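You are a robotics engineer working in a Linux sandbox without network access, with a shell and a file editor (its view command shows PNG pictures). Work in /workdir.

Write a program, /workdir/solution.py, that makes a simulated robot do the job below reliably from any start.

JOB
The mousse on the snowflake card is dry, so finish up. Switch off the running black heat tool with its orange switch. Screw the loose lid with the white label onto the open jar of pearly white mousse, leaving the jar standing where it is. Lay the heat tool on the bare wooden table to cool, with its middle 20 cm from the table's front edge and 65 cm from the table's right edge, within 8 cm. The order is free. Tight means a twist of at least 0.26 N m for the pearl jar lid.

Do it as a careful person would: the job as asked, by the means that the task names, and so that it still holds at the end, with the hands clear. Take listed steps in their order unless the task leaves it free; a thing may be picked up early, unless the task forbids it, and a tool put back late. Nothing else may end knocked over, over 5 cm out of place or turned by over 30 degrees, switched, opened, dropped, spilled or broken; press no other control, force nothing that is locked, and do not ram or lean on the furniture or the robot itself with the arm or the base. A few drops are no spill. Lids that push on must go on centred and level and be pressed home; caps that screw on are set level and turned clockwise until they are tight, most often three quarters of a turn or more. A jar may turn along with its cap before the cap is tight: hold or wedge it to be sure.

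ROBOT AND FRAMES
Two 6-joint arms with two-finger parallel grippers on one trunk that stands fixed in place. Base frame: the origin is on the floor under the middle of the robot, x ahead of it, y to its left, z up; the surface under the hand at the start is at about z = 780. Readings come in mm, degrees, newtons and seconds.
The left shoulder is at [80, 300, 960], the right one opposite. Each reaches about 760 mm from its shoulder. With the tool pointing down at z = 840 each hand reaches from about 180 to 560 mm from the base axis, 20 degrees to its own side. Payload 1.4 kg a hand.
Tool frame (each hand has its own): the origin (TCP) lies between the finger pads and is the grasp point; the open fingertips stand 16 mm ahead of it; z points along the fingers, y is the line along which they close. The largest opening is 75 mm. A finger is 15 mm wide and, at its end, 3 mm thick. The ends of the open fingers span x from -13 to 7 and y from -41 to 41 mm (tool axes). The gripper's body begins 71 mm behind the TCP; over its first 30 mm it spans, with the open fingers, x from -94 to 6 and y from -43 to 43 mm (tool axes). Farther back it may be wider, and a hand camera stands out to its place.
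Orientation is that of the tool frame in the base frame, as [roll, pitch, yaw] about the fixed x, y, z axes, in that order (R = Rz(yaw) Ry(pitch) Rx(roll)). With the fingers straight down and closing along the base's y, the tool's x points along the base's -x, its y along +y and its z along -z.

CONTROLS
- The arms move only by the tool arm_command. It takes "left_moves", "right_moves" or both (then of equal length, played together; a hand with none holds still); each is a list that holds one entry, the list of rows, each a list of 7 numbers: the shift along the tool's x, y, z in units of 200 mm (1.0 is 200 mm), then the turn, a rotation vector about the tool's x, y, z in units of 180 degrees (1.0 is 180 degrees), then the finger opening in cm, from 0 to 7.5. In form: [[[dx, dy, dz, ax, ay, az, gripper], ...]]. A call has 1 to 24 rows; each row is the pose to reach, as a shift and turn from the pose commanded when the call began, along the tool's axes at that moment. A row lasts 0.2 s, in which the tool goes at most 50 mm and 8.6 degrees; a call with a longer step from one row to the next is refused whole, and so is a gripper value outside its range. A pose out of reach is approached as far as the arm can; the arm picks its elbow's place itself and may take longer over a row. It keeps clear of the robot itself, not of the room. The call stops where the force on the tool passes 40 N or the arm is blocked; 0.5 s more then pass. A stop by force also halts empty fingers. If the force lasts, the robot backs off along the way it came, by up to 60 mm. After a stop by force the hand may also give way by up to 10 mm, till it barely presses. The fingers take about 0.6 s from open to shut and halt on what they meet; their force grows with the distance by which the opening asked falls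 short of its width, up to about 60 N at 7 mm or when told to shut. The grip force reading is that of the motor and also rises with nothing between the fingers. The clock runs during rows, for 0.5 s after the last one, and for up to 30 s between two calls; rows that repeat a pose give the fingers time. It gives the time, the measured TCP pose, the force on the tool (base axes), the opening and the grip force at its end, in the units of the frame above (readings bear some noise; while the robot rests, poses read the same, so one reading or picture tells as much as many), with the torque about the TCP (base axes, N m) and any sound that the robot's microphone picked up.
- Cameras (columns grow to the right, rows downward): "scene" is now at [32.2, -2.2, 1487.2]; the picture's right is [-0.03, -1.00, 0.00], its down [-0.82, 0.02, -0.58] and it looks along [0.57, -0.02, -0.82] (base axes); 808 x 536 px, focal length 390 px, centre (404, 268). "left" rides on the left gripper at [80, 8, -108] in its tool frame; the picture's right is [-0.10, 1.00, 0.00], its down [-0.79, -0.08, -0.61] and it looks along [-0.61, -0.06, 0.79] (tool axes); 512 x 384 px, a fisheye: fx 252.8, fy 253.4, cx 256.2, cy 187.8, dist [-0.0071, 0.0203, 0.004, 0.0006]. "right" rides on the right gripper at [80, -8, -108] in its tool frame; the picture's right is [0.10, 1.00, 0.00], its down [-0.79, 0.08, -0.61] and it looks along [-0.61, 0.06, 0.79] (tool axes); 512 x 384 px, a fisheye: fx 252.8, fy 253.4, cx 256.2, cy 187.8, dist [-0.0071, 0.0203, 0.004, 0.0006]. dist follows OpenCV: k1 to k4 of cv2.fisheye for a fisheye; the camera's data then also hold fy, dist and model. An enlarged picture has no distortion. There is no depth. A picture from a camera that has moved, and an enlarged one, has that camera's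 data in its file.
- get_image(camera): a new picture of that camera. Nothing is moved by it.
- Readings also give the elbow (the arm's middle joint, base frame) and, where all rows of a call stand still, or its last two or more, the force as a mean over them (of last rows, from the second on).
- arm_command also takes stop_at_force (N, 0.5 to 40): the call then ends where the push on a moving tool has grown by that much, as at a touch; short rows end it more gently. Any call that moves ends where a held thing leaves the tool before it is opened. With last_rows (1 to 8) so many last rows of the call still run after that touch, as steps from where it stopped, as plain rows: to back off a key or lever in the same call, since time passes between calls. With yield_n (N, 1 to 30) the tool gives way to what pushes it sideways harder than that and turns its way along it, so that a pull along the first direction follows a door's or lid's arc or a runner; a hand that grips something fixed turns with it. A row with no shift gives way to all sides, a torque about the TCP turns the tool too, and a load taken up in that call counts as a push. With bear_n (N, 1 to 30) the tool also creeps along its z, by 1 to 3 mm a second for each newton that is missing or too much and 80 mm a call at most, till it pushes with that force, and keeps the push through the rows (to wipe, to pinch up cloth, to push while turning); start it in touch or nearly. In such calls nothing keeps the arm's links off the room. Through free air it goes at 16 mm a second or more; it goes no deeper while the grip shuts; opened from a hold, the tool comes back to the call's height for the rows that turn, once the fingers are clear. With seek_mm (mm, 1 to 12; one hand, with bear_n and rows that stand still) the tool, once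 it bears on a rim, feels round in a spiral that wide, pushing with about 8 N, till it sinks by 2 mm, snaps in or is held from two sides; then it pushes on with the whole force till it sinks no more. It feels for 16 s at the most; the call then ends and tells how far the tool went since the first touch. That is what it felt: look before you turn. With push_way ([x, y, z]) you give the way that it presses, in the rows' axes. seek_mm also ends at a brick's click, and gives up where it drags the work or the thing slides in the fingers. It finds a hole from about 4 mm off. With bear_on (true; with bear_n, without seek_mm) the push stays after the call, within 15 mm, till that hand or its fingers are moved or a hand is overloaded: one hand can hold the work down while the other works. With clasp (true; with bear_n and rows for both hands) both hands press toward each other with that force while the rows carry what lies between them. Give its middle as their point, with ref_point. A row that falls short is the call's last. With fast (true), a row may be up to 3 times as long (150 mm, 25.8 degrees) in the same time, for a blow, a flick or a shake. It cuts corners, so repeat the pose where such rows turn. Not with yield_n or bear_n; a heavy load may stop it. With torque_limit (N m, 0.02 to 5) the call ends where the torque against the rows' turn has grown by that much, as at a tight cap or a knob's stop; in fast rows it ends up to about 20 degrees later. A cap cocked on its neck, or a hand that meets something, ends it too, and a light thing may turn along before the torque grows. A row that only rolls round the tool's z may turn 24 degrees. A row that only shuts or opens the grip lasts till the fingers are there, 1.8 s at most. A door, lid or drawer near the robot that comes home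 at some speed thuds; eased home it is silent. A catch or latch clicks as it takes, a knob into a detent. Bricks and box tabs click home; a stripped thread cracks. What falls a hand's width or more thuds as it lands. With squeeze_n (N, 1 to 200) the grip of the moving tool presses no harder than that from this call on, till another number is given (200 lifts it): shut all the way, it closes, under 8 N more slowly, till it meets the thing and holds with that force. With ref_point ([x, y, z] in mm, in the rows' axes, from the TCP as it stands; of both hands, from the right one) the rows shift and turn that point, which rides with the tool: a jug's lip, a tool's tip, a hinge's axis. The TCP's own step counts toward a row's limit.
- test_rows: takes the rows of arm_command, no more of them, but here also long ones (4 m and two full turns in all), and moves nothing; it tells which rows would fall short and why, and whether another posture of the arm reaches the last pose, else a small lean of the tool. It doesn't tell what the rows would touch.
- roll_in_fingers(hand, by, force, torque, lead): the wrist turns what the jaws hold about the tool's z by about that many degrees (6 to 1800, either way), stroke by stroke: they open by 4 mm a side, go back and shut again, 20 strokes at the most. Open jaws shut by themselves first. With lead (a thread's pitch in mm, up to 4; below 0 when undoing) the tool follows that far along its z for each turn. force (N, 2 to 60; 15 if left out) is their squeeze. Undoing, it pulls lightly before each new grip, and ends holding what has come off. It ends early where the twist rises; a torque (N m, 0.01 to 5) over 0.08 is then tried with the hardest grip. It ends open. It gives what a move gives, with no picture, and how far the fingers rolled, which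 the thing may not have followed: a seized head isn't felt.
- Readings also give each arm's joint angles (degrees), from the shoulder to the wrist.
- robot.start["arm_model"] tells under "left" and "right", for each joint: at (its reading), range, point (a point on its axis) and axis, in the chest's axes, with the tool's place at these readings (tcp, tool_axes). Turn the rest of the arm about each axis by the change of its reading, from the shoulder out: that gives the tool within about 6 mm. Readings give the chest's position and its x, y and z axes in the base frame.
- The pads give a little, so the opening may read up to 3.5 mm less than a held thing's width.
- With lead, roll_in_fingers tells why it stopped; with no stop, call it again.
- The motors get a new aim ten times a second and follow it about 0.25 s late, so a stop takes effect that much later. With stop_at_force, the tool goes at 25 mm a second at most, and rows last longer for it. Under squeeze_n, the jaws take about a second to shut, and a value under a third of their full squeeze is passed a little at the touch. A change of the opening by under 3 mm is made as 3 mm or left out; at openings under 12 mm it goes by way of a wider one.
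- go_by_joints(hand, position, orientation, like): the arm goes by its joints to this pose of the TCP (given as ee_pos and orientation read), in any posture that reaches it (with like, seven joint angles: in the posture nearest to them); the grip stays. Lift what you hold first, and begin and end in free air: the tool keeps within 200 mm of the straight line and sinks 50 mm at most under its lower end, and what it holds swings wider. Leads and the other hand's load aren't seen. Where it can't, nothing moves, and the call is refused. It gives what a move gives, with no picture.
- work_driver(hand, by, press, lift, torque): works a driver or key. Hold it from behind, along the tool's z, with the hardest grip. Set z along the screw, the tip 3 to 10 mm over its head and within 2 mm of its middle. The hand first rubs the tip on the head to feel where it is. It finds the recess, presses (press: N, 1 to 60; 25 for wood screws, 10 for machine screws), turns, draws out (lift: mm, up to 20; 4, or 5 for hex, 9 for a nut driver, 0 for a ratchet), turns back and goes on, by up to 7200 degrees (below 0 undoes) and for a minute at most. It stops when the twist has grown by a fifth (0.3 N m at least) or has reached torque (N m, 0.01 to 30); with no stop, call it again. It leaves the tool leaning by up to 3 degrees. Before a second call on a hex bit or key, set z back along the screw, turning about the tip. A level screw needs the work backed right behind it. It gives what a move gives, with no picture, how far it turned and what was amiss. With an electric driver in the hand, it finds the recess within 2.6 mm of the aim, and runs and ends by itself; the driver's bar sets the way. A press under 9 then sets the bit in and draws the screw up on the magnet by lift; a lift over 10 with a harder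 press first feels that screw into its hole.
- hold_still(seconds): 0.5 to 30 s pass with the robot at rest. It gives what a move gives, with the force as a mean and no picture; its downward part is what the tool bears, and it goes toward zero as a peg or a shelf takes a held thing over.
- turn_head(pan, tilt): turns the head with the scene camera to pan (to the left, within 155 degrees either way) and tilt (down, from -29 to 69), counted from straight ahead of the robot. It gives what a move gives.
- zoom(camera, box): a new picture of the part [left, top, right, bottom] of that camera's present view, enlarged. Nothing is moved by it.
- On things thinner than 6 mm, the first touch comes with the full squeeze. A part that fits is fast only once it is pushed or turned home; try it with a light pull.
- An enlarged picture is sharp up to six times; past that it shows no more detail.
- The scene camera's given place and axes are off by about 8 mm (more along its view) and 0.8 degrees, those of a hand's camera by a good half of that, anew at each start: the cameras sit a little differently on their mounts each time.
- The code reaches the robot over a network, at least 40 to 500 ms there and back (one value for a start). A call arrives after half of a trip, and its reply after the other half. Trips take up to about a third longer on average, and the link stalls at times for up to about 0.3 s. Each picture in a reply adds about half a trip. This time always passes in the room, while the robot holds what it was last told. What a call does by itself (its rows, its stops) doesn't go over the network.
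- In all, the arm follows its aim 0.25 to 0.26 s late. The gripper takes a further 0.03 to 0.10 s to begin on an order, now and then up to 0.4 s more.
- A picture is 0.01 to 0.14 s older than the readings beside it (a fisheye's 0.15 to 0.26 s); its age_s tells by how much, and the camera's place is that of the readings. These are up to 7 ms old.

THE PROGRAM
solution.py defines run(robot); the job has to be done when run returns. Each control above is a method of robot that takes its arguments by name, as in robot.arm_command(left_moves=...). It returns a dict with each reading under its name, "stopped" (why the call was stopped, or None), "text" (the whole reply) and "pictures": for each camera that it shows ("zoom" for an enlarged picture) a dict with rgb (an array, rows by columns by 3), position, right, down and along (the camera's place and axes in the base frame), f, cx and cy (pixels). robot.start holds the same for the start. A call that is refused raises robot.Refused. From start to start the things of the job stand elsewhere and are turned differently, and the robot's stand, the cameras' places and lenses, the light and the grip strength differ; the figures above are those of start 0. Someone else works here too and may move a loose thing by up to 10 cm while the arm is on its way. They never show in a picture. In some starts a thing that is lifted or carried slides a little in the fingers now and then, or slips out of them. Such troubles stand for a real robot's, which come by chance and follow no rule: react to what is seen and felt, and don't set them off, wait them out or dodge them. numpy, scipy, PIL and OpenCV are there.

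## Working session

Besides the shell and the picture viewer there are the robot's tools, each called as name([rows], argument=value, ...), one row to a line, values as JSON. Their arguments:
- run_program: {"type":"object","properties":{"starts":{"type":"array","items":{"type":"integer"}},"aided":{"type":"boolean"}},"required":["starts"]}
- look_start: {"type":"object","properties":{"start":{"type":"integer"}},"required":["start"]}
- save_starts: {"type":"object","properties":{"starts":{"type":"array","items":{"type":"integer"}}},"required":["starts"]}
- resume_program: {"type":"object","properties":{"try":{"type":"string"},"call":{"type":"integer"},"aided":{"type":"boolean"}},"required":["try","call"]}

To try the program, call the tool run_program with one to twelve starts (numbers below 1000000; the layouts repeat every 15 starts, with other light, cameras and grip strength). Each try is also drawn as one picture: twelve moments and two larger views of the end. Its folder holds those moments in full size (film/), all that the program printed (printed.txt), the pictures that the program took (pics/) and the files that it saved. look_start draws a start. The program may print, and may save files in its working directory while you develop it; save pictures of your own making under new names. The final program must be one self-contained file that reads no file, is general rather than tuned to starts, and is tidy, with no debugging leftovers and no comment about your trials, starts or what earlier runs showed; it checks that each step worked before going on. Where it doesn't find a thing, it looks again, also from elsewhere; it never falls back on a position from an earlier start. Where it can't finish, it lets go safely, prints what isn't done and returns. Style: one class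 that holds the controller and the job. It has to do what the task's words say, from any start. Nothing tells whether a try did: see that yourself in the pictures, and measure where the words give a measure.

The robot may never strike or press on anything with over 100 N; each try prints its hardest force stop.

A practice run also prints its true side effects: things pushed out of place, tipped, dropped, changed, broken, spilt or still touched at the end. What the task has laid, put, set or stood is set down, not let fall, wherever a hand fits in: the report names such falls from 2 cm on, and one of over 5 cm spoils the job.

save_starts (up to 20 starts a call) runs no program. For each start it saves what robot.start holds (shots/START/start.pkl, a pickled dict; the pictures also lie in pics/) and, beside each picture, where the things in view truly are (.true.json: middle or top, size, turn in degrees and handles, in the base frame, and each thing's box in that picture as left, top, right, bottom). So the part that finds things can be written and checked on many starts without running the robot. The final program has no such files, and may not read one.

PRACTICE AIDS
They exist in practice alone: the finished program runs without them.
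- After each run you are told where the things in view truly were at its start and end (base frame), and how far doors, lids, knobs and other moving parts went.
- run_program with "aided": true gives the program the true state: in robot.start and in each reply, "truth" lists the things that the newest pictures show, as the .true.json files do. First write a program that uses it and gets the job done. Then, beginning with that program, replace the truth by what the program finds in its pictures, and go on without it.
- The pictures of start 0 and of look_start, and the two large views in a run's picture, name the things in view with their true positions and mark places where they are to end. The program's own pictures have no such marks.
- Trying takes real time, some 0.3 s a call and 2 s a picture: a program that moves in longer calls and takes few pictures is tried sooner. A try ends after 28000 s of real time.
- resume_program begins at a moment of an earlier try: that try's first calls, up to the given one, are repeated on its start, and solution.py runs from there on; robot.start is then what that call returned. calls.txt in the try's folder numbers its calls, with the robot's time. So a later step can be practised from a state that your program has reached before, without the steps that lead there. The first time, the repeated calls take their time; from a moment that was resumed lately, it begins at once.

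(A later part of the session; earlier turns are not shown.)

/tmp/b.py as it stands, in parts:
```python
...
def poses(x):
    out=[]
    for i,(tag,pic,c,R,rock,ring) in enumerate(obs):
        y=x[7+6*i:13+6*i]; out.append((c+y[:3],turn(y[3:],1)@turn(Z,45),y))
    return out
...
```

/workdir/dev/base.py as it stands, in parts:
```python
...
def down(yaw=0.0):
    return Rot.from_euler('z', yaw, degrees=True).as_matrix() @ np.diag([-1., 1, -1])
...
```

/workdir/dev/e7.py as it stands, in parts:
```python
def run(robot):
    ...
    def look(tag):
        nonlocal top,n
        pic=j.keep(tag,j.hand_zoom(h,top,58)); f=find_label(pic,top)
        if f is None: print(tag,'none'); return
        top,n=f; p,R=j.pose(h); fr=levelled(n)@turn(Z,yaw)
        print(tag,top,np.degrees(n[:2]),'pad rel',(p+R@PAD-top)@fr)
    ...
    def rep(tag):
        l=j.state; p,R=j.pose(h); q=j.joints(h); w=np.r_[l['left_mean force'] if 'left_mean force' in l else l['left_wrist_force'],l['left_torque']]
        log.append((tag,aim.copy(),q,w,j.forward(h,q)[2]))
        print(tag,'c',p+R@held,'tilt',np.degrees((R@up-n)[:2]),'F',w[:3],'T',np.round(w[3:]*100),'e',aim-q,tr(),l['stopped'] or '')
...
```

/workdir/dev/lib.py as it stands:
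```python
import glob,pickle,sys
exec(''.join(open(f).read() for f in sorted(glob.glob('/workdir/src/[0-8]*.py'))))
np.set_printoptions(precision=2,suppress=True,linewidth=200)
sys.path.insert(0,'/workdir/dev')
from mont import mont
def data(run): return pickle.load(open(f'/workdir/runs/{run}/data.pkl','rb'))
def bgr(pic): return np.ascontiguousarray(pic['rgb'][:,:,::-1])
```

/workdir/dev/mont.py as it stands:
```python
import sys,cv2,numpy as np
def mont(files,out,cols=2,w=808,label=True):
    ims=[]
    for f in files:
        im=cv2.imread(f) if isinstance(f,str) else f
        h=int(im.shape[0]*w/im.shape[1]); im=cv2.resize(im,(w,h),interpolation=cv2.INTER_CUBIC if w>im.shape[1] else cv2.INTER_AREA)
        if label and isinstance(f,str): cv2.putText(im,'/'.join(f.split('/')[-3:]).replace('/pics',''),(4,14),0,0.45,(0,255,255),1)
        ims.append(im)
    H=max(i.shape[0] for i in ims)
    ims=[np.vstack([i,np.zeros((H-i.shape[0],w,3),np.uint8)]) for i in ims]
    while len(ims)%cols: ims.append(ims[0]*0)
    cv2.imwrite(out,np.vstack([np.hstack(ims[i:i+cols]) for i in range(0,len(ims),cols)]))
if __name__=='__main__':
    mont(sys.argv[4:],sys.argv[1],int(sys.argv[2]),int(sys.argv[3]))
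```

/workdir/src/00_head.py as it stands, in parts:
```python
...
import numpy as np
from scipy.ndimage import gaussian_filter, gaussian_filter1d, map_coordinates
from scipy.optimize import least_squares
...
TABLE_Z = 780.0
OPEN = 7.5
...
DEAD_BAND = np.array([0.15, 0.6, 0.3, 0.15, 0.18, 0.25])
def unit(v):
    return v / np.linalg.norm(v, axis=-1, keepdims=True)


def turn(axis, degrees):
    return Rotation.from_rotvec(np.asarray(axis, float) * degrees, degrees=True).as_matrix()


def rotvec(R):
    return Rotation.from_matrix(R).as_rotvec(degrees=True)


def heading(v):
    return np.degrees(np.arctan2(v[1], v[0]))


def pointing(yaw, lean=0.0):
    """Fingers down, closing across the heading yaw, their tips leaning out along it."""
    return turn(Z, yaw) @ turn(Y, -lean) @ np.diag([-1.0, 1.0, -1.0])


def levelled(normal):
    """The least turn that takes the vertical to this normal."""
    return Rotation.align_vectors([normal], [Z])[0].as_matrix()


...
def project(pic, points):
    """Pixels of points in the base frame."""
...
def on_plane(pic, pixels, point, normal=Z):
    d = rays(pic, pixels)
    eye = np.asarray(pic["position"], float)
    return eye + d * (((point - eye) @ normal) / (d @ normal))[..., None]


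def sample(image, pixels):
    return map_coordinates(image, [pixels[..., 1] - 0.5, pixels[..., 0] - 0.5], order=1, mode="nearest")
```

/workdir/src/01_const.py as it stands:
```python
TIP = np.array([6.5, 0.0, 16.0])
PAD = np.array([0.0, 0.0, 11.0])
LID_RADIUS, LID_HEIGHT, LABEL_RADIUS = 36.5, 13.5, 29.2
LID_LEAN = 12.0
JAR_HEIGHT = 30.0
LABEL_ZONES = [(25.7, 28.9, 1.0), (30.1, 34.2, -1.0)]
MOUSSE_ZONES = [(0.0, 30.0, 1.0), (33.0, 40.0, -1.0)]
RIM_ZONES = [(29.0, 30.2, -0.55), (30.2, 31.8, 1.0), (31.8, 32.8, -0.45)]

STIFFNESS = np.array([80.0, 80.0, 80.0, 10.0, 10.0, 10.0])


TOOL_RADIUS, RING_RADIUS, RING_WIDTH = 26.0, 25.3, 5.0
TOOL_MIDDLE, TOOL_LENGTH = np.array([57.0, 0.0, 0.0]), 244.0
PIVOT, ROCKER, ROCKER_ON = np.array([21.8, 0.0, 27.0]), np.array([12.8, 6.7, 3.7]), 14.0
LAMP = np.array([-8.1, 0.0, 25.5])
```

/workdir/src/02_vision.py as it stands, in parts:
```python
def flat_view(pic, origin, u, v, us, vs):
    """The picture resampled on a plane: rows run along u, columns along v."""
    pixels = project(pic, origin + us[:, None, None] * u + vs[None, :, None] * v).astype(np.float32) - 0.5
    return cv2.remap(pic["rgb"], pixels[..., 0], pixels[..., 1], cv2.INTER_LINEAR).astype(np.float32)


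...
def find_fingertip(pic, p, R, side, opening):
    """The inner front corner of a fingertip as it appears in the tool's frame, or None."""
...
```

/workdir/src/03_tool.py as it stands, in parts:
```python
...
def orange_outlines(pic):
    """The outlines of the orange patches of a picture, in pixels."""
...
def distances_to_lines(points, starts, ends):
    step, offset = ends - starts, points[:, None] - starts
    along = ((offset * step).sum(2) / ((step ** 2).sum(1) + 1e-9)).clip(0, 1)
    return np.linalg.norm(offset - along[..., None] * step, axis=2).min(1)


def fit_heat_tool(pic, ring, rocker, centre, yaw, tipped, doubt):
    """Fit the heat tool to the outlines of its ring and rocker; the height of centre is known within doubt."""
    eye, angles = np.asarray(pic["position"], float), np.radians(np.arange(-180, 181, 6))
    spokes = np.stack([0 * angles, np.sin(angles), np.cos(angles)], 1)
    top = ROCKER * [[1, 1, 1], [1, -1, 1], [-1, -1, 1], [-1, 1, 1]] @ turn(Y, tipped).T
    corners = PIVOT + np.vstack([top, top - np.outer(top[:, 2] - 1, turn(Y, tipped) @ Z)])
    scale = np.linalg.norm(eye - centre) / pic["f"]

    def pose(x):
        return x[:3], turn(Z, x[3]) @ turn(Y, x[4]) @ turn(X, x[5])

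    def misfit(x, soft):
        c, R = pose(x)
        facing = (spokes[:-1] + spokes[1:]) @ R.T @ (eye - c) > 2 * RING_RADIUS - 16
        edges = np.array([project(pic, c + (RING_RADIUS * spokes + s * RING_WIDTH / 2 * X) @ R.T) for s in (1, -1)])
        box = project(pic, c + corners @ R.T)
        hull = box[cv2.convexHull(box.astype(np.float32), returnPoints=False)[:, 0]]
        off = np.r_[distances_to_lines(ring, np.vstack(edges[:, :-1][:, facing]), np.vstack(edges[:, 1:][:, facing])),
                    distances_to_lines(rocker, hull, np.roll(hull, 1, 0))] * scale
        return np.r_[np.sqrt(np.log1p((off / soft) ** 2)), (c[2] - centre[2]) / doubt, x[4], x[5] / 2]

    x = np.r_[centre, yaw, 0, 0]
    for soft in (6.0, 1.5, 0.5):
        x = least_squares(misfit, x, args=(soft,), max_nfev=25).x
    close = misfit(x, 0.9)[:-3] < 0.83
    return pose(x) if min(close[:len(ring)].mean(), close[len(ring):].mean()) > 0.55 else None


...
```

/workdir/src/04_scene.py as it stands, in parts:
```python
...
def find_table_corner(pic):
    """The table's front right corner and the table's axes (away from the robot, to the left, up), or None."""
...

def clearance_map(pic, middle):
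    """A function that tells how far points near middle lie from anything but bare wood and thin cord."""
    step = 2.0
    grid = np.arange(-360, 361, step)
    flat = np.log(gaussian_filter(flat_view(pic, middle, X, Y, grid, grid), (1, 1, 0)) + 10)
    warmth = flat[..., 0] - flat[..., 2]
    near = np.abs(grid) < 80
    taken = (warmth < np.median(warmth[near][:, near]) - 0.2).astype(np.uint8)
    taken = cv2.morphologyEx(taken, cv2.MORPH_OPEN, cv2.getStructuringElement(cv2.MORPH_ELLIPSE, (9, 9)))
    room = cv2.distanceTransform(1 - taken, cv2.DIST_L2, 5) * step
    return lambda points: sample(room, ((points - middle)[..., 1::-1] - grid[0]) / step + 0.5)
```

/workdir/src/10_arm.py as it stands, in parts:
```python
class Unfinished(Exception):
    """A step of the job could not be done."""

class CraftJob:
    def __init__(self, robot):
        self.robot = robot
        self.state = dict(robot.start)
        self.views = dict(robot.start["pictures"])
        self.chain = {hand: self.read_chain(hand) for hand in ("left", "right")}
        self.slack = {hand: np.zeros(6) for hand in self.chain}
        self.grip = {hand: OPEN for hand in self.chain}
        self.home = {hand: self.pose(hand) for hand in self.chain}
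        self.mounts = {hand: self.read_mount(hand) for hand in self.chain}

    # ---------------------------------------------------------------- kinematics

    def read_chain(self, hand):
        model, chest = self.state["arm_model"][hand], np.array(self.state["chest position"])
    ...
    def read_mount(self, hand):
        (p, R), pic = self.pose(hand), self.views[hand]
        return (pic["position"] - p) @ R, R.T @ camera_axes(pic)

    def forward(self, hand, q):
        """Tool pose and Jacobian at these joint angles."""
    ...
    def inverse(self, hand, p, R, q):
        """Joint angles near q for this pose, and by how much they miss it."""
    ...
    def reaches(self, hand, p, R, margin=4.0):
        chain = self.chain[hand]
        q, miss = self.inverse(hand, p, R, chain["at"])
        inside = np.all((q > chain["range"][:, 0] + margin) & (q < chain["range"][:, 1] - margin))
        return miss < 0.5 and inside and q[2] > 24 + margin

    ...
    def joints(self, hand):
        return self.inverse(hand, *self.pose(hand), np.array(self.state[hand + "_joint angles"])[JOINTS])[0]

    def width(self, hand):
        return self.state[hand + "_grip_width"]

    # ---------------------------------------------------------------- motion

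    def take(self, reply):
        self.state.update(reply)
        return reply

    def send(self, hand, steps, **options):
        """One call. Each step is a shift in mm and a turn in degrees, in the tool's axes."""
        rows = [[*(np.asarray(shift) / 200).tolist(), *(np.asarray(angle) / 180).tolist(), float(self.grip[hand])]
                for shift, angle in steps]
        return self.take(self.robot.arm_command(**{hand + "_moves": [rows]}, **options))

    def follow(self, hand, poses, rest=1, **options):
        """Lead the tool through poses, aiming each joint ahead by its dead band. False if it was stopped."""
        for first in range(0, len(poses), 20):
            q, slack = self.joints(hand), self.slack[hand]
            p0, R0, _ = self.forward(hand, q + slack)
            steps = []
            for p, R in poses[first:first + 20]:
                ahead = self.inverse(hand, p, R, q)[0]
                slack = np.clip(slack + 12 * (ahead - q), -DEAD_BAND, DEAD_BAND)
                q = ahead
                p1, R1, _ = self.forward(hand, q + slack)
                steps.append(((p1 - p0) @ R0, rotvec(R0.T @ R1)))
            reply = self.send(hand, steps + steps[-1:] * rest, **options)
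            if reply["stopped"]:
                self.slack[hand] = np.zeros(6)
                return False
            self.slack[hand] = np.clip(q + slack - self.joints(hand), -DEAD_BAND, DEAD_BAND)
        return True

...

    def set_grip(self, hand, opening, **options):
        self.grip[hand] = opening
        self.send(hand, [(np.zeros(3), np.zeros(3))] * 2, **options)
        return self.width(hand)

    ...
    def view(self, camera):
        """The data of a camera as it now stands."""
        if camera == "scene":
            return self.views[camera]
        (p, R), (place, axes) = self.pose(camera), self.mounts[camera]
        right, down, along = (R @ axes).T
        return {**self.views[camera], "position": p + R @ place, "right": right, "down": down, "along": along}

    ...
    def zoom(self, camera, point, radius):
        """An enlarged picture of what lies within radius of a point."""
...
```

```bash
cd /workdir && python3 - <<'E'
import re
p='/workdir/src/03_tool.py'; s=open(p).read()
a=s.index("def fit_heat_tool"); 
s=s[:a]+'''def fit_heat_tool(pic, ring, rocker, centre, yaw, doubt):
    """Fit the heat tool to the outlines of its ring and rocker; the height of centre is known within doubt."""
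    eye, angles = np.asarray(pic["position"], float), np.radians(np.arange(-180, 181, 6))
    spokes = np.stack([0 * angles, np.sin(angles), np.cos(angles)], 1)
    scale = np.linalg.norm(eye - centre) / pic["f"]

    def pose(x):
        return x[:3], turn(Z, x[3]) @ turn(Y, x[4]) @ turn(X, x[5])

    def misfit(x, soft):
        (c, R), tipped = pose(x), turn(Y, x[6])
        facing = (spokes[:-1] + spokes[1:]) @ R.T @ (eye - c) > 2 * RING_RADIUS - 16
        edges = np.array([project(pic, c + (RING_RADIUS * spokes + s * RING_WIDTH / 2 * X) @ R.T) for s in (1, -1)])
        top = ROCKER * [[1, 1, 1], [1, -1, 1], [-1, -1, 1], [-1, 1, 1]] @ tipped.T
        box = project(pic, c + (PIVOT + np.vstack([top, top - np.outer(top[:, 2] - 1, tipped @ Z)])) @ R.T)
        hull = box[cv2.convexHull(box.astype(np.float32), returnPoints=False)[:, 0]]
        off = np.r_[distances_to_lines(ring, np.vstack(edges[:, :-1][:, facing]), np.vstack(edges[:, 1:][:, facing])),
                    distances_to_lines(rocker, hull, np.roll(hull, 1, 0))] * scale
        priors = (c[2] - centre[2]) / doubt, x[4] / 2, x[5] / 10, x[6] / ROCKER_ON - 0.5
        return np.r_[np.sqrt(np.log1p((off / soft) ** 2)), priors]

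    x = np.r_[centre, yaw, 0, 0, ROCKER_ON / 2]
    for soft in (6.0, 1.5, 0.5):
        x = least_squares(misfit, x, args=(soft,), max_nfev=30).x
    close = misfit(x, 0.9)[:-4] < 0.83
    print("   tool fit", x.round(1), close[:len(ring)].mean().round(2), close[len(ring):].mean().round(2))
    return pose(x) if min(close[:len(ring)].mean(), close[len(ring):].mean()) > 0.55 else None


def find_heat_tool(pic, height, doubt):
    """Pose of the heat tool's ring (x toward the nozzle, z toward the rocker) at about this height, or None."""
    outlines = orange_outlines(pic)
    shapes = [on_plane(pic, outline, (height + PIVOT[2] + 2) * Z) for outline in outlines]
    sizes = [sorted(cv2.minAreaRect(shape[:, :2].astype(np.float32))[1]) for shape in shapes]
    for i, k in itertools.permutations(range(len(outlines)), 2):
        middle = shapes[i].mean(0)
        gaps = np.linalg.norm(shapes[k] - middle, axis=1)
        if 8 < sizes[i][0] < 28 and 14 < sizes[i][1] < 60 and sizes[k][1] > 28 and 7 < gaps.min() < 42:
            ahead = unit(middle - shapes[k][gaps < gaps.min() + 3].mean(0))
            centre = middle - PIVOT[0] * ahead - (PIVOT[2] + 2) * Z
            found = fit_heat_tool(pic, outlines[k], outlines[i], centre, heading(ahead), doubt)
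            if found is not None:
                return found
    return None


def lamp_lit(pic, centre, frame):
    """Whether the heat tool's pilot lamp shines."""
    grid = np.arange(-9, 9.1, 0.25)
    flat = gaussian_filter(flat_view(pic, centre + frame @ LAMP, frame[:, 0], frame[:, 1], grid, grid)[..., 1], 3)
    print("   lamp", flat.max().round())
    return flat.max() > 170
'''
open(p,'w').write(s)
p='/workdir/src/04_scene.py'; s=open(p).read()
a=s.index("def clearance_map")
s=s[:a]+'''def clearance_map(pic, middle, ignored):
    """A function that tells how far points near middle lie from anything but bare wood and thin cord.

    What hides the table within a tool's radius of the ignored points doesn't count.
    """
    step = 2.0
    grid = np.arange(-360, 361, step)

    def cells(points):
        return ((points - middle)[..., 1::-1] - grid[0]) / step

    flat = np.log(gaussian_filter(flat_view(pic, middle, X, Y, grid, grid), (1, 1, 0)) + 10)
    warmth, near = flat[..., 0] - flat[..., 2], np.abs(grid) < 120
    taken = (warmth < np.percentile(warmth[near][:, near], 70) - 0.2).astype(np.uint8)
    hidden = np.zeros_like(taken)
    cv2.polylines(hidden, [cells(on_plane(pic, project(pic, ignored), middle)).astype(np.int32)], False, 1,
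                  int(2 * (TOOL_RADIUS + 10) / step))
    taken = taken[tuple(distance_transform_edt(hidden, return_distances=False, return_indices=True))]
    taken = cv2.morphologyEx(taken, cv2.MORPH_OPEN, cv2.getStructuringElement(cv2.MORPH_ELLIPSE, (9, 9)))
    room = distance_transform_edt(1 - taken) * step
    return lambda points: sample(room, cells(points) + 0.5)
'''
open(p,'w').write(s)
p='/workdir/src/00_head.py'; s=open(p).read()
s=s.replace("import gaussian_filter, gaussian","import distance_transform_edt, gaussian_filter, gaussian")
s=s.replace('''def levelled(normal):
    """The least turn that takes the vertical to this normal."""
    return Rotation.align_vectors([normal], [Z])[0].as_matrix()
''','''def tilting(start, end):
    """The least turn that takes one direction to another."""
    return Rotation.align_vectors([end], [start])[0].as_matrix()


def angle_between(a, b):
    return np.degrees(np.arccos(np.clip(unit(a) @ unit(b), -1, 1)))
''')
open(p,'w').write(s)
p='/workdir/src/10_arm.py'; s=open(p).read()
s=s.replace('''class CraftJob:
    def __init__''','''class Mishap(Exception):
    """Something went amiss that calls for a fresh look and another go."""


class CraftJob:
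    def __init__''')
s=s.replace('''        self.home = {hand: self.pose(hand) for hand in self.chain}
''','''        self.aim = {hand: self.joints(hand) for hand in self.chain}
''')
s=s.replace('''        self.mounts = {hand: self.read_mount(hand) for hand in self.chain}
''','''        self.mounts = {hand: self.read_mount(hand) for hand in self.chain}
        self.calibrated = set()
        self.hand, self.lean, self.yaw = "left", LID_LEAN, 0.0
        self.top, self.up, self.hold = None, Z, None
''')
a=s.index("    def follow"); b=s.index("    def set_grip")
s=s[:a]+'''    def steer(self, hand, start, aims, rest, **options):
        """Send the joints' aims on from start through aims; a stop is a mishap."""
        p0, R0, _ = self.forward(hand, start)
        steps = [((p - p0) @ R0, rotvec(R0.T @ R)) for p, R, _ in (self.forward(hand, aim) for aim in aims)]
        stopped = self.send(hand, steps + steps[-1:] * rest, **options)["stopped"]
        self.aim[hand] = self.joints(hand) if stopped else aims[-1]
        self.slack[hand] = np.clip(self.aim[hand] - self.joints(hand), -DEAD_BAND, DEAD_BAND)
        if stopped:
            raise Mishap(f"the {hand} hand was stopped: {stopped}")

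    def follow(self, hand, poses, **options):
        """Lead the tool through poses, aiming each joint ahead by its dead band."""
        for first in range(0, len(poses), 22):
            q, slack, aims = self.joints(hand), self.slack[hand], []
            start = q + slack
            for p, R in poses[first:first + 22]:
                ahead = self.inverse(hand, p, R, q)[0]
                q, slack = ahead, np.clip(slack + 12 * (ahead - q), -DEAD_BAND, DEAD_BAND)
                aims.append(q + slack)
            self.steer(hand, start, aims, 1, **options)

    def bear(self, hand, poses, forces, point):
        """Lead the tool through poses while a point of it exerts these forces, by aiming the soft joints beyond."""
        q, aims = self.joints(hand), []
        for (p, R), force in zip(poses, forces):
            q = self.inverse(hand, p, R, q)[0]
            torques = self.forward(hand, q)[2].T @ np.r_[force, np.cross(R @ point, force) / 200] / 1000
            aims.append(q + np.degrees(torques / STIFFNESS))
        self.steer(hand, self.aim[hand], aims, 3)

    def move(self, hand, p, R=None, pace=25.0, **options):
        """Go straight to a pose, at most pace mm a row."""
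        p0, R0 = self.pose(hand)
        angle = np.zeros(3) if R is None else rotvec(R @ R0.T)
        count = int(max(np.linalg.norm(p - p0) / pace, np.linalg.norm(angle) / 6.0)) + 1
        shares = np.arange(1, count + 1) / count
        self.follow(hand, [(p0 + s * (p - p0), turn(angle, s) @ R0) for s in shares], **options)

    def settle(self, hand, p, R, within=1.0, pace=25.0):
        """Go to a pose and correct till the readings agree with it."""
        for _ in range(4):
            self.move(hand, p, R, pace)
            p_now, R_now = self.pose(hand)
            if np.linalg.norm(p - p_now) < within and np.linalg.norm(rotvec(R @ R_now.T)) < max(within, 0.7):
                break

'''+s[b:]
s=s.replace('''    def width(self, hand):
        return self.state[hand + "_grip_width"]
''','''    def width(self, hand):
        return self.state[hand + "_grip_width"]

    def force(self, hand):
        return np.array(self.state.get(hand + "_mean force", self.state[hand + "_wrist_force"]), float)

    def azimuth(self, hand, point):
        """The heading of a point from the axis round which the arm swings."""
        return heading(point - self.chain[hand]["point"][0])
''')
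s=s.replace("        self.state.update(reply)\n        return reply","        self.state = {**{key: value for key, value in self.state.items() if \"mean force\" not in key}, **reply}\n        return reply")
open(p,'w').write(s)
E
cat >> src/01_const.py <<'E'
PRESS_POINT = np.array([14.3, 0.0, 32.6])
GRASP_POINT = np.array([27.0, 0.0, 0.0])
GOAL_FROM_CORNER = np.array([200.0, 650.0, 0.0])
PARKED = np.array([270.0, 400.0, 900.0])
RUN_PUSH, TIGHT_PUSH = 18.0, 35.5
E
cat > src/20_cal.py <<'E'

    def close_up(self, camera, point, radius):
        """An enlarged picture, with the camera's place corrected."""
        return {**self.zoom(camera, point, radius), "position": self.view(camera)["position"]}

    def calibrate(self, hand):
        """Correct the place of a hand's camera by where it sees the fingertips."""
        for spot in ([270, 330, 880], [250, 240, 870], [300, 380, 870], [330, 270, 890]):
            if hand in self.calibrated:
                return
            self.move(hand, on_side(hand, spot), pointing(0))
            p, R = self.pose(hand)
            pic = self.close_up(hand, p + R @ TIP, 62)
            tips = [find_fingertip(pic, p, R, finger, self.width(hand)) for finger in (1, -1)]
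            if tips[0] is not None and tips[1] is not None:
                place, axes = self.mounts[hand]
                corrected = TIP - self.width(hand) / (tips[0][1] - tips[1][1]) * (np.mean(tips, 0) - place)
                if np.linalg.norm(corrected - place) < 20 and abs(tips[0][0] - tips[1][0]) < 2.5:
                    self.mounts[hand] = corrected, axes
                    self.calibrated.add(hand)

    def wide_views(self):
        """Wide pictures of the table, one after the other: from the head, then from the hands."""
        for pan in (0, -25, 25):
            yield "scene", self.turn_head(pan, 55)
        for hand in ("right", "left"):
            self.move(hand, on_side(hand, [380, 170, 1000]), pointing(-25 if hand == "left" else 25, 15))
            yield hand, self.robot.get_image(camera=hand)["pictures"][hand]
            self.park(hand)

    def spot(self, name, candidates, radius, recognise):
        """Enlarge the candidates of one wide view after the other till the thing is recognised."""
        for camera, pic in self.wide_views():
            for place in candidates(pic):
                found = recognise(self.close_up(camera, place, radius), place)
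                if found is not None:
                    return found
        raise Unfinished(f"{name} is not to be seen")

    def park(self, hand):
        """Raise a hand and draw it back to its own side, out of the head camera's way."""
        p, R = self.pose(hand)
        parked = on_side(hand, PARKED)
        if np.linalg.norm(p - parked) > 15:
            if p[2] < 880:
                self.move(hand, p - R[:, 2] * min((885 - p[2]) / -R[2, 2], 110), R, pace=15)
            self.move(hand, parked, pointing(0))

    def set_down(self, hand, most):
        """Lower the hand till what it holds rests on something; False if that isn't within most mm."""
        stalls, floor = 0, self.pose(hand)[0][2] - most
        while stalls < 2:
            p, R = self.pose(hand)
            if p[2] < floor:
                return False
            self.move(hand, p - 6 * Z, R, pace=2.5)
            stalls = stalls + 1 if p[2] - self.pose(hand)[0][2] < 2.5 else 0
        return True

    def let_go(self, hand):
        """Set down whatever a hand holds, open it and park it."""
        if self.grip[hand] == 0 and self.width(hand) > 10:
            self.set_down(hand, 120)
        if self.grip[hand] != OPEN:
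            self.set_grip(hand, OPEN)
        self.park(hand)
E
cat >> src/00_head.py <<'E'


def on_side(hand, point):
    """A point of the robot's left side, or its mirror image for the right hand."""
    return np.array(point, float) * [1, 1 if hand == "left" else -1, 1]
E
cat > src/30_tool.py <<'E'

    # ---------------------------------------------------------------- the heat tool

    def spot_heat_tool(self):
        """The pose of the heat tool's ring, and whether the tool is running."""
        def recognise(pic, _):
            found = find_heat_tool(pic, TABLE_Z + TOOL_RADIUS + 4, 4)
            return found and (*found, lamp_lit(pic, *found))

        return self.spot("the heat tool", heat_tool_candidates, 75, recognise)

    def tool_pose(self, centre, frame, point, finger, above):
        """The right hand's pose that has a point of its fingers above a point of the heat tool."""
        azimuth = self.azimuth("right", centre)
        yaw = azimuth + (heading(frame[:, 0]) - azimuth + 90) % 180 - 90
        target = centre + frame @ point
        for lean in range(16, 50, 2):
            R = pointing(yaw, lean)
            if all(self.reaches("right", target + height * Z - R @ finger, R, 8) for height in (0, 45)):
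                return target + above * Z - R @ finger, R
        raise Unfinished("the heat tool is out of reach")

    def hover_over_tool(self, centre, frame, point, finger, heights):
        """Come down over a point of the heat tool by steps, following it with the hand's camera."""
        for above in heights:
            for _ in range(3):
                self.settle("right", *self.tool_pose(centre, frame, point, finger, above), within=above / 12)
                for radius in (55, 130):
                    found = find_heat_tool(self.close_up("right", centre + frame @ PIVOT / 2, radius), centre[2], 20)
                    if found is not None:
                        break
                else:
                    raise Mishap("the hand's camera doesn't show the heat tool")
                moved = np.linalg.norm(found[0] - centre)
                centre, frame = found
                if moved < above / 4:
                    break
        return centre, frame

    def press_switch(self, centre, frame):
        """Press the raised end of the rocker with the shut fingers, no harder than it takes."""
        self.set_grip("right", 0, squeeze_n=30)
        self.move("right", *self.tool_pose(centre, frame, PRESS_POINT, TIP, 90))
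        centre, frame = self.hover_over_tool(centre, frame, PRESS_POINT, TIP, (60, 20))
        p, R = self.tool_pose(centre, frame, PRESS_POINT, TIP, 0)
        self.settle("right", p + 4 * Z, R, within=1.0, pace=5)
        way, push = -frame @ turn(Y, ROCKER_ON / 3) @ Z, 0.0
        for harder in (3, 6, 10, 15, 21, 27, 33):
            self.bear("right", [(p, R)] * 3, np.outer(np.linspace(push, harder, 4)[1:], way), TIP)
            push = harder
            strayed = np.linalg.norm(self.pose("right")[0] - p) > 7 + push / 2
            if strayed or not lamp_lit(self.close_up("right", centre + frame @ PIVOT / 2, 45), centre, frame):
                break
        self.bear("right", [(p, R)] * 6, np.outer(np.linspace(push, 0, 7)[1:], way), TIP)
        self.move("right", p + 25 * Z, R, pace=8)

    def switch_off(self):
        """One go at switching the heat tool off; True if it is seen to be off."""
        centre, frame, running = self.spot_heat_tool()
        if running:
            self.calibrate("right")
            self.press_switch(centre, frame)
            self.park("right")
        return not running

    def find_goal(self):
        """The place on the table where the heat tool's middle belongs."""
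        for pan, tilt in ((-45, 48), (-60, 42), (-30, 55)):
            found = find_table_corner(self.turn_head(pan, tilt))
            if found is not None:
                return found[0] + found[1] @ GOAL_FROM_CORNER
        raise Unfinished("the table's edges are not to be seen")

    def choose_bed(self, goal, room, frame, R):
        """The place near the goal, and the turn of the heat tool, that leave the most bare wood round it."""
        beds = []
        for angle in range(-90, 91, 6):
            turned = turn(Z, angle)
            if all(self.reaches("right", goal + turned @ frame @ (GRASP_POINT - TOOL_MIDDLE) + height * Z, turned @ R)
                   for height in (20, 90)):
                for shift in itertools.product((-20, -10, 0, 10, 20), (-20, -10, 0, 10, 20), (0,)):
                    gaps = room(tool_axis(goal + shift, turned @ frame)) - TOOL_GIRTHS
                    cost = np.sum((45 - gaps).clip(0) ** 2) + 0.6 * np.sum(np.square(shift)) + 2 * abs(angle)
                    beds.append((cost, goal + shift, angle))
        if not beds:
            raise Unfinished("the heat tool's place is out of reach")
        return min(beds, key=lambda bed: bed[0])[1:]

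    def carry_heat_tool(self, centre, frame, goal, room):
        """Take the heat tool by its waist, carry it low over the table and set it down."""
        self.move("right", *self.tool_pose(centre, frame, GRASP_POINT, np.zeros(3), 120))
        centre, frame = self.hover_over_tool(centre, frame, GRASP_POINT, np.zeros(3), (85, 45))
        p, R = self.tool_pose(centre, frame, GRASP_POINT, np.zeros(3), 0)
        bed, angle = self.choose_bed(goal, room, frame, R)
        self.settle("right", p, R, within=2.5, pace=8)
        if abs(self.set_grip("right", 0, squeeze_n=55) - 2 * TOOL_RADIUS + 3) > 7:
            raise Mishap("the fingers missed the heat tool")
        p, R = self.pose("right")
        middle = centre + frame @ TOOL_MIDDLE
        self.settle("right", p + 20 * Z, R, within=3, pace=4)
        shift = (bed - middle) * [1, 1, 0]
        shares = np.linspace(0, 1, int(max(np.linalg.norm(shift) / 12, abs(angle) / 3)) + 2)[1:]
        self.follow("right", [(middle + s * shift + 20 * Z + turn(Z, s * angle) @ (p - middle), turn(Z, s * angle) @ R)
                              for s in shares])
        if self.width("right") < 2 * TOOL_RADIUS - 15:
            raise Mishap("the heat tool slipped out of the fingers")
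        self.let_go("right")

    def lay_heat_tool(self):
        """One go at laying the heat tool in its place; True if it is seen to lie there."""
        goal = self.find_goal()
        centre, frame, _ = self.spot_heat_tool()
        middle = centre + frame @ TOOL_MIDDLE
        room = clearance_map(self.turn_head(-15, 58), goal, tool_axis(middle, frame))
        if np.linalg.norm((middle - goal)[:2]) < 55 and np.all(room(tool_axis(middle, frame)) > TOOL_GIRTHS):
            return True
        self.calibrate("right")
        self.carry_heat_tool(centre, frame, goal, room)
        return False
E
cat >> src/01_const.py <<'E'
TOOL_GIRTHS = np.array([8.0, 22.0, 26.0, 26.0, 26.0, 26.0, 26.0, 26.0, 25.0, 13.0])
E
cat >> src/03_tool.py <<'E'


def tool_axis(middle, frame):
    """Points along the heat tool, from its cord to its nozzle."""
    return middle + np.outer(np.linspace(-0.5, 0.5, len(TOOL_GIRTHS)) * TOOL_LENGTH, frame[:, 0])
E
sed -i 's/j.hand_zoom/j.close_up/' dev/e7.py
cat > dev/dbg.py <<'E'

import pickle
np.set_printoptions(precision=1, suppress=True, linewidth=200)
class Dev(CraftJob):
    def __init__(s, robot):
        s.truth = {}; s.data = []; super().__init__(robot); s.note(robot.start); s.verbose = False
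    def note(s, rep):
        t = rep.get('truth')
        if t:
            for x in (t['things'] if isinstance(t, dict) else t): s.truth[x['name']] = x
    def take(s, rep):
        s.note(rep); return super().take(rep)
    def T(s, n): return np.array(s.truth[n]['centre'], float)
    def tr(s, *names):
        out = []
        for n in names:
            t = s.truth.get(n)
            if t: out.append(f"{n.split()[-1]} {[int(v) for v in t['centre']]} {t.get('yaw', t.get('now'))} {t.get('tilt', '')}")
        return ' '.join(out)
    def show(s, h, tag='', *names):
        l = s.state
        print(tag, h[0], 't', l['clock'], s.pose(h)[0], 'F', s.force(h), 'T', np.round(np.array(l[h+'_torque'])*100), 'w', l[h+'_grip_width'], s.tr(*names), l['stopped'] or '')
    def keep(s, tag, pic, **kw):
        s.data.append(dict(tag=tag, pic=pic, poses={h: s.pose(h) for h in s.chain}, width={h: s.width(h) for h in s.chain}, truth=dict(s.truth), **kw)); return pic
    def close_up(s, camera, point, radius):
        import sys
        return s.keep(sys._getframe(1).f_code.co_name, super().close_up(camera, point, radius), point=point, camera=camera)
    def turn_head(s, pan, tilt):
        return s.keep(f'head{pan}', super().turn_head(pan, tilt))
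    def steer(s, hand, *a, **k):
        import sys
        try: super().steer(hand, *a, **k)
        finally:
            f = sys._getframe(1); names = []
            while f and f.f_code.co_name != 'run': names.append(f.f_code.co_name); f = f.f_back
            if s.verbose and s.verbose(names):
                s.show(hand, '/'.join(n for n in names[::-1] if n not in ('follow', 'move'))[-34:], *(('heat tool', 'heat tool switch', 'wire stand') if hand == 'right' else ('pearl jar lid', 'pearl mousse jar')))
    def dump(s): pickle.dump(s.data, open('data.pkl', 'wb'))
E
cat > dev/e8.py <<'E'
def run(robot):
    j = Dev(robot); j.verbose = lambda n: 'bear' in n or ('carry_heat_tool' in n and 'hover_over_tool' not in n)
    try:
        j.park('left'); j.park('right')
        for k in range(3):
            if j.switch_off(): print('off'); break
        for k in range(3):
            if j.lay_heat_tool(): print('laid'); break
    finally: j.dump()
E
dev/mk.sh dev/e8.py
```

```text
(no output)
```

run_program(starts=[8], aided=true)

```text
start 8: the program crashed; ended at 133 s after 100 calls; force stops 0; side effects: heat tool is still touched; tool switch is still touched; picture: runs/011_start8/film.png
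truly, at the start (base frame, mm): heat tool switch middle [617.0, -53.0, 841.0], turned to 14.0 degrees (shut 0.0, open 14.0); pearl mousse jar middle [477.0, 96.0, 795.0], turned -6.0 degrees; heat tool middle [641.0, -28.0, 813.0], turned 45.0 degrees; craft table middle [702.0, 50.0, 390.0], turned -90.0 degrees; pearl jar lid middle [440.0, 210.0, 787.0], turned -90.0 degrees; craft spatula middle [400.0, 454.0, 786.0], turned -90.0 degrees; plain teal card middle [595.0, 435.0, 780.0], its own corners [[536.0, 501.0, 780.0], [546.0, 361.0, 780.0], [654.0, 369.0, 780.0], [644.0, 509.0, 780.0]], 100% lying open; heat tool cord middle [655.0, -359.0, 788.0]; left tape strip middle [643.0, 54.0, 789.0], turned -90.0 degrees; heat tool plug middle [680.0, -525.0, 828.0], turned -90.0 degrees; right tape strip middle [683.0, -82.0, 789.0], turned -90.0 degrees; white card middle [730.0, 440.0, 780.0], its own corners [[682.0, 514.0, 780.0], [670.0, 375.0, 780.0], [778.0, 366.0, 780.0], [790.0, 505.0, 780.0]], 100% lying open; wire stand middle [682.0, -52.0, 813.0], turned to 0.0 degrees (shut 0.0, open 65.0); teal snowflake card middle [712.0, 96.0, 787.0], its own corners [[625.0, 112.0, 787.0], [718.0, 7.0, 788.0], [798.0, 79.0, 787.0], [706.0, 184.0, 787.0]], 100% lying open; snowflake stencil middle [677.0, -7.0, 787.0], turned -84.0 degrees; glass craft mat middle [733.0, 41.0, 783.0], turned -90.0 degrees
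truly, at the end (base frame, mm): heat tool switch middle [636.0, -57.0, 841.0], turned to 14.0 degrees (shut 0.0, open 14.0); pearl mousse jar middle [477.0, 96.0, 795.0], turned -6.0 degrees; heat tool middle [661.0, -34.0, 813.0], turned 43.0 degrees; craft table middle [702.0, 50.0, 390.0], turned -90.0 degrees; wire stand middle [701.0, -60.0, 813.0], turned to 0.0 degrees (shut 0.0, open 65.0); snowflake stencil middle [680.0, -12.0, 787.0], turned -81.0 degrees; right tape strip middle [689.0, -87.0, 789.0], turned -88.0 degrees; left tape strip middle [645.0, 47.0, 789.0], turned -88.0 degrees; glass craft mat middle [733.0, 41.0, 783.0], turned -90.0 degrees; far tape strip middle [766.0, 13.0, 789.0], turned -88.0 degrees; teal snowflake card middle [709.0, 95.0, 787.0], its own corners [[622.0, 109.0, 787.0], [717.0, 7.0, 788.0], [796.0, 81.0, 787.0], [701.0, 183.0, 787.0]], 100% lying open; craft spatula middle [400.0, 454.0, 786.0], turned -90.0 degrees; pearl jar lid middle [440.0, 210.0, 787.0], turned -90.0 degrees; heat tool cord middle [658.0, -360.0, 788.0]; sponge middle [960.0, -10.0, 796.0]; plain teal card middle [595.0, 435.0, 780.0], its own corners [[536.0, 501.0, 780.0], [546.0, 361.0, 780.0], [654.0, 369.0, 780.0], [644.0, 509.0, 780.0]], 100% lying open
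truly, parts that move: heat tool switch turns from 0 (shut) to 14 (open) degrees: 14 at the start, 13.6 to 14 on the way, 14 at the end; wire stand turns from 0 (shut) to 65 (open) degrees: 0 at the start, 0 to 0 on the way, 0 at the end
3, 841] 13.8  stand [690, -57, 813] 0.0  
   lamp 253.0
switch_off/press_switch/bear r t 98.7 [616.4 -71.5 863.6] F [0.7 0.7 4.8] T [ 1. -2.  3.] w 0.0 tool [647, -36, 813] 50.0 1 switch [625, -62, 841] 13.7  stand [690, -56, 814] -0.0  
   lamp 253.0
switch_off/press_switch/bear r t 100.5 [614.6 -70.7 860.4] F [-0.6  0.2  8.3] T [  4. -16.  -1.] w 0.0 tool [646, -37, 815] 50.0 3 switch [622, -63, 841] 13.7  stand [688, -57, 817] -0.0  
   lamp 91.0
switch_off/press_switch/bear r t 103.0 [618.4 -68.6 867.4] F [-0.7 -0.2 -0.5] T [ 6. -4.  4.] w 0.0 tool [648, -37, 813] 50.0 2 switch [627, -64, 841] 13.9  stand [691, -58, 812] 0.0  
   table 0.242 0.082
   tool fit [629.9 -84.4 812.8  48.5  -0.7  -0.5  11.8] 0.99 0.81
   lamp 254.0
lay_heat_tool/carry_heat_tool r t 119.6 [638.4 -70.  932.5] F [-8.1 -1.9 -1.9] T [-3. -4. -7.] w 0.0 tool [648, -37, 813] 50.0 2 switch [627, -64, 841] 13.9  stand [691, -58, 812] 0.0  
   tool fit [612.5 -78.4 814.3  50.4  -0.9   2.2  11.8] 0.83 0.87
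   tool fit [605.2 -79.5 813.5  48.1   3.2  -0.   15. ] 0.85 0.72
y_heat_tool/carry_heat_tool/settle r t 126.1 [644.5 -52.3 854.9] F [ 4.7 -0.2 10.2] T [-5.  1.  3.] w 0.0 tool [662, -34, 813] 43.0 2 switch [637, -59, 841] 14.0  stand [701, -60, 812] 0.0  
y_heat_tool/carry_heat_tool/settle r t 128.3 [642.4 -51.8 852.4] F [-5.4 -3.1 12.8] T [ 3. -1. -3.] w 0.0 tool [661, -34, 813] 43.0 0 switch [636, -57, 841] 14.0  stand [701, -60, 813] 0.0  
y_heat_tool/carry_heat_tool/settle r t 130.2 [641.  -52.5 849.6] F [-4.3 -2.9 19.3] T [ -5. -13.  -6.] w 0.0 tool [661, -34, 813] 43.0 0 switch [636, -57, 841] 14.0  stand [701, -60, 813] 0.0  
y_heat_tool/carry_heat_tool/settle r t 132.2 [638.9 -53.4 845.1] F [-4.8 -2.3 23.3] T [  1. -15.  -8.] w 0.0 tool [661, -34, 813] 43.0 0 switch [636, -57, 841] 14.0  stand [701, -60, 813] 0.0  
Traceback (most recent call last):
  File "solution.py", line 787, in run
    if j.lay_heat_tool(): print('laid'); break
       ~~~~~~~~~~~~~~~^^
  File "solution.py", line 740, in lay_heat_tool
    self.carry_heat_tool(centre, frame, goal, room)
    ~~~~~~~~~~~~~~~~~~~~^^^^^^^^^^^^^^^^^^^^^^^^^^^
  File "solution.py", line 719, in carry_heat_tool
    raise Mishap("the fingers missed the heat tool")
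<run_path>.Mishap: the fingers missed the heat tool
```

```bash
cd /workdir && cut -c1-210 runs/011_start8/printed.txt | head -70; python3 - <<'E'
exec(open('/workdir/dev/lib.py').read())
d=data('011_start8'); print([(i,e['tag']) for i,e in enumerate(d)])
ims=[bgr(e['pic']) for e in d if e.get('camera')=='right'][:10]
mont(ims,'pics/m.png',5,320)
E
```

```text
   tool fit [616.8 -71.9 815.4  44.4  -0.3  -1.8  11.4] 0.99 0.81
   lamp 254.0
   tool fit [601.5 -64.7 814.5  46.3  -0.9   0.7  12.2] 0.99 0.84
   tool fit [602.  -65.3 815.1  46.4  -0.9   1.   11.8] 0.99 0.85
   tool fit [602.2 -66.6 814.9  45.8   0.    0.5  11.8] 0.87 0.93
switch_off/press_switch/bear r t 29.1 [607.5 -60.2 864.8] F [-0.  -0.4  2. ] T [-2.  1.  0.] w 0.0 tool [641, -28, 813] 45.0 0 switch [617, -53, 841] 13.9  stand [682, -52, 813] -0.0  
   lamp 253.0
switch_off/press_switch/bear r t 30.9 [608.2 -60.3 863.4] F [-0.3  0.1  4.3] T [ 2. -6. -1.] w 0.0 tool [641, -28, 813] 46.0 0 switch [617, -53, 841] 13.8  stand [682, -52, 813] -0.0  
   lamp 253.0
switch_off/press_switch/bear r t 32.9 [604.6 -61.3 861.4] F [-4.8 -1.6  7.3] T [  2. -10.   2.] w 0.0 tool [640, -29, 815] 46.0 3 switch [614, -54, 841] 13.6  stand [681, -53, 816] -0.0  
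   lamp 106.0
switch_off/press_switch/bear r t 35.4 [609.1 -58.3 865.7] F [-3.  -1.2 -1.3] T [5. 0. 3.] w 0.0 tool [642, -29, 813] 46.0 2 switch [618, -54, 841] 13.9  stand [682, -52, 812] 0.0  
   tool fit [618.  -72.6 814.8  44.5  -0.4   0.3  11.4] 1.0 0.82
   lamp 253.0
   tool fit [602.4 -67.3 815.7  46.3  -0.4   2.6  11.8] 0.99 0.85
   tool fit [602.2 -65.1 815.1  46.7  -0.9   3.   11.8] 0.99 0.85
   tool fit [602.  -66.7 814.2  46.3   0.4   2.7  11.8] 0.87 0.98
switch_off/press_switch/bear r t 62.5 [608.4 -60.2 864.3] F [-3.7 -0.7  1.8] T [ 5. -7. -2.] w 0.0 tool [641, -28, 813] 46.0 0 switch [616, -53, 841] 13.8  stand [682, -52, 813] 0.0  
   lamp 253.0
switch_off/press_switch/bear r t 64.3 [608.2 -59.7 863.1] F [-2.4 -1.1  5.1] T [2. 2. 1.] w 0.0 tool [641, -28, 813] 46.0 1 switch [616, -53, 841] 13.7  stand [681, -52, 814] 0.0  
   lamp 253.0
switch_off/press_switch/bear r t 66.2 [607.7 -57.5 860.5] F [3.3 1.8 8.7] T [ -2. -13.   0.] w 0.0 tool [640, -28, 813] 46.0 2 switch [615, -52, 841] 13.8  stand [681, -51, 815] -0.0  
   lamp 232.0
switch_off/press_switch/bear r t 68.1 [561.9 -69.7 803.9] F [-0.9  1.7  8.8] T [  1. -12.   0.] w 0.0 tool [647, -36, 814] 51.0 2 switch [626, -64, 841] 14.0  stand [689, -56, 812] 0.0  
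switch_off/press_switch/bear r t 70.4 [603.7 -58.8 851. ] F [ 0.7  0.7 -2.1] T [-6.  2. -3.] w 0.0 tool [649, -36, 813] 50.0 2 switch [627, -64, 841] 14.0  stand [691, -57, 812] -0.0  
   tool fit [630.6 -83.9 812.7  48.8  -0.6  -0.5  11.7] 0.99 0.83
   lamp 253.0
   tool fit [612.6 -76.7 814.6  50.9  -1.    2.4  11.8] 0.99 0.86
   tool fit [612.8 -75.8 815.3  51.3  -1.1   2.9  11.8] 1.0 0.85
   tool fit [612.1 -78.2 816.1  50.5   0.3   2.3  11.8] 0.87 1.0
switch_off/press_switch/bear r t 96.8 [618.8 -70.9 864.5] F [4.2 1.3 2.6] T [-5.  0.  2.] w 0.0 tool [648, -36, 813] 50.0 0 switch [626, -63, 841] 13.8  stand [690, -57, 813] 0.0  
   lamp 253.0
switch_off/press_switch/bear r t 98.7 [616.4 -71.5 863.6] F [0.7 0.7 4.8] T [ 1. -2.  3.] w 0.0 tool [647, -36, 813] 50.0 1 switch [625, -62, 841] 13.7  stand [690, -56, 814] -0.0  
   lamp 253.0
switch_off/press_switch/bear r t 100.5 [614.6 -70.7 860.4] F [-0.6  0.2  8.3] T [  4. -16.  -1.] w 0.0 tool [646, -37, 815] 50.0 3 switch [622, -63, 841] 13.7  stand [688, -57, 817] -0.0  
   lamp 91.0
switch_off/press_switch/bear r t 103.0 [618.4 -68.6 867.4] F [-0.7 -0.2 -0.5] T [ 6. -4.  4.] w 0.0 tool [648, -37, 813] 50.0 2 switch [627, -64, 841] 13.9  stand [691, -58, 812] 0.0  
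   table 0.242 0.082
   tool fit [629.9 -84.4 812.8  48.5  -0.7  -0.5  11.8] 0.99 0.81
   lamp 254.0
lay_heat_tool/carry_heat_tool r t 119.6 [638.4 -70.  932.5] F [-8.1 -1.9 -1.9] T [-3. -4. -7.] w 0.0 tool [648, -37, 813] 50.0 2 switch [627, -64, 841] 13.9  stand [691, -58, 812] 0.0  
   tool fit [612.5 -78.4 814.3  50.4  -0.9   2.2  11.8] 0.83 0.87
   tool fit [605.2 -79.5 813.5  48.1   3.2  -0.   15. ] 0.85 0.72
y_heat_tool/carry_heat_tool/settle r t 126.1 [644.5 -52.3 854.9] F [ 4.7 -0.2 10.2] T [-5.  1.  3.] w 0.0 tool [662, -34, 813] 43.0 2 switch [637, -59, 841] 14.0  stand [701, -60, 812] 0.0  
y_heat_tool/carry_heat_tool/settle r t 128.3 [642.4 -51.8 852.4] F [-5.4 -3.1 12.8] T [ 3. -1. -3.] w 0.0 tool [661, -34, 813] 43.0 0 switch [636, -57, 841] 14.0  stand [701, -60, 813] 0.0  
y_heat_tool/carry_heat_tool/settle r t 130.2 [641.  -52.5 849.6] F [-4.3 -2.9 19.3] T [ -5. -13.  -6.] w 0.0 tool [661, -34, 813] 43.0 0 switch [636, -57, 841] 14.0  stand [701, -60, 813] 0.0  
y_heat_tool/carry_heat_tool/settle r t 132.2 [638.9 -53.4 845.1] F [-4.8 -2.3 23.3] T [  1. -15.  -8.] w 0.0 tool [661, -34, 813] 43.0 0 switch [636, -57, 841] 14.0  stand [701, -60, 813] 0.0  
Traceback (most recent call last):
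  File "solution.py", line 787, in run
    if j.lay_heat_tool(): print('laid'); break
       ~~~~~~~~~~~~~~~^^
  File "solution.py", line 740, in lay_heat_tool
    self.carry_heat_tool(centre, frame, goal, room)
    ~~~~~~~~~~~~~~~~~~~~^^^^^^^^^^^^^^^^^^^^^^^^^^^
  File "solution.py", line 719, in carry_heat_tool
    raise Mishap("the fingers missed the heat tool")
<run_path>.Mishap: the fingers missed the heat tool
[(0, 'head0'), (1, 'spot'), (2, 'calibrate'), (3, 'hover_over_tool'), (4, 'hover_over_tool'), (5, 'hover_over_tool'), (6, 'press_switch'), (7, 'press_switch'), (8, 'press_switch'), (9, 'head0'), (10, 'spot'), (11, 'hover_over_tool'), (12, 'hover_over_tool'), (13, 'hover_over_tool'), (14, 'press_switch'), (15, 'press_switch'), (16, 'press_switch'), (17, 'head0'), (18, 'spot'), (19, 'hover_over_tool'), (20, 'hover_over_tool'), (21, 'hover_over_tool'), (22, 'press_switch'), (23, 'press_switch'), (24, 'press_switch'), (25, 'head-45'), (26, 'head0'), (27, 'spot'), (28, 'head-15'), (29, 'hover_over_tool'), (30, 'hover_over_tool')]
```

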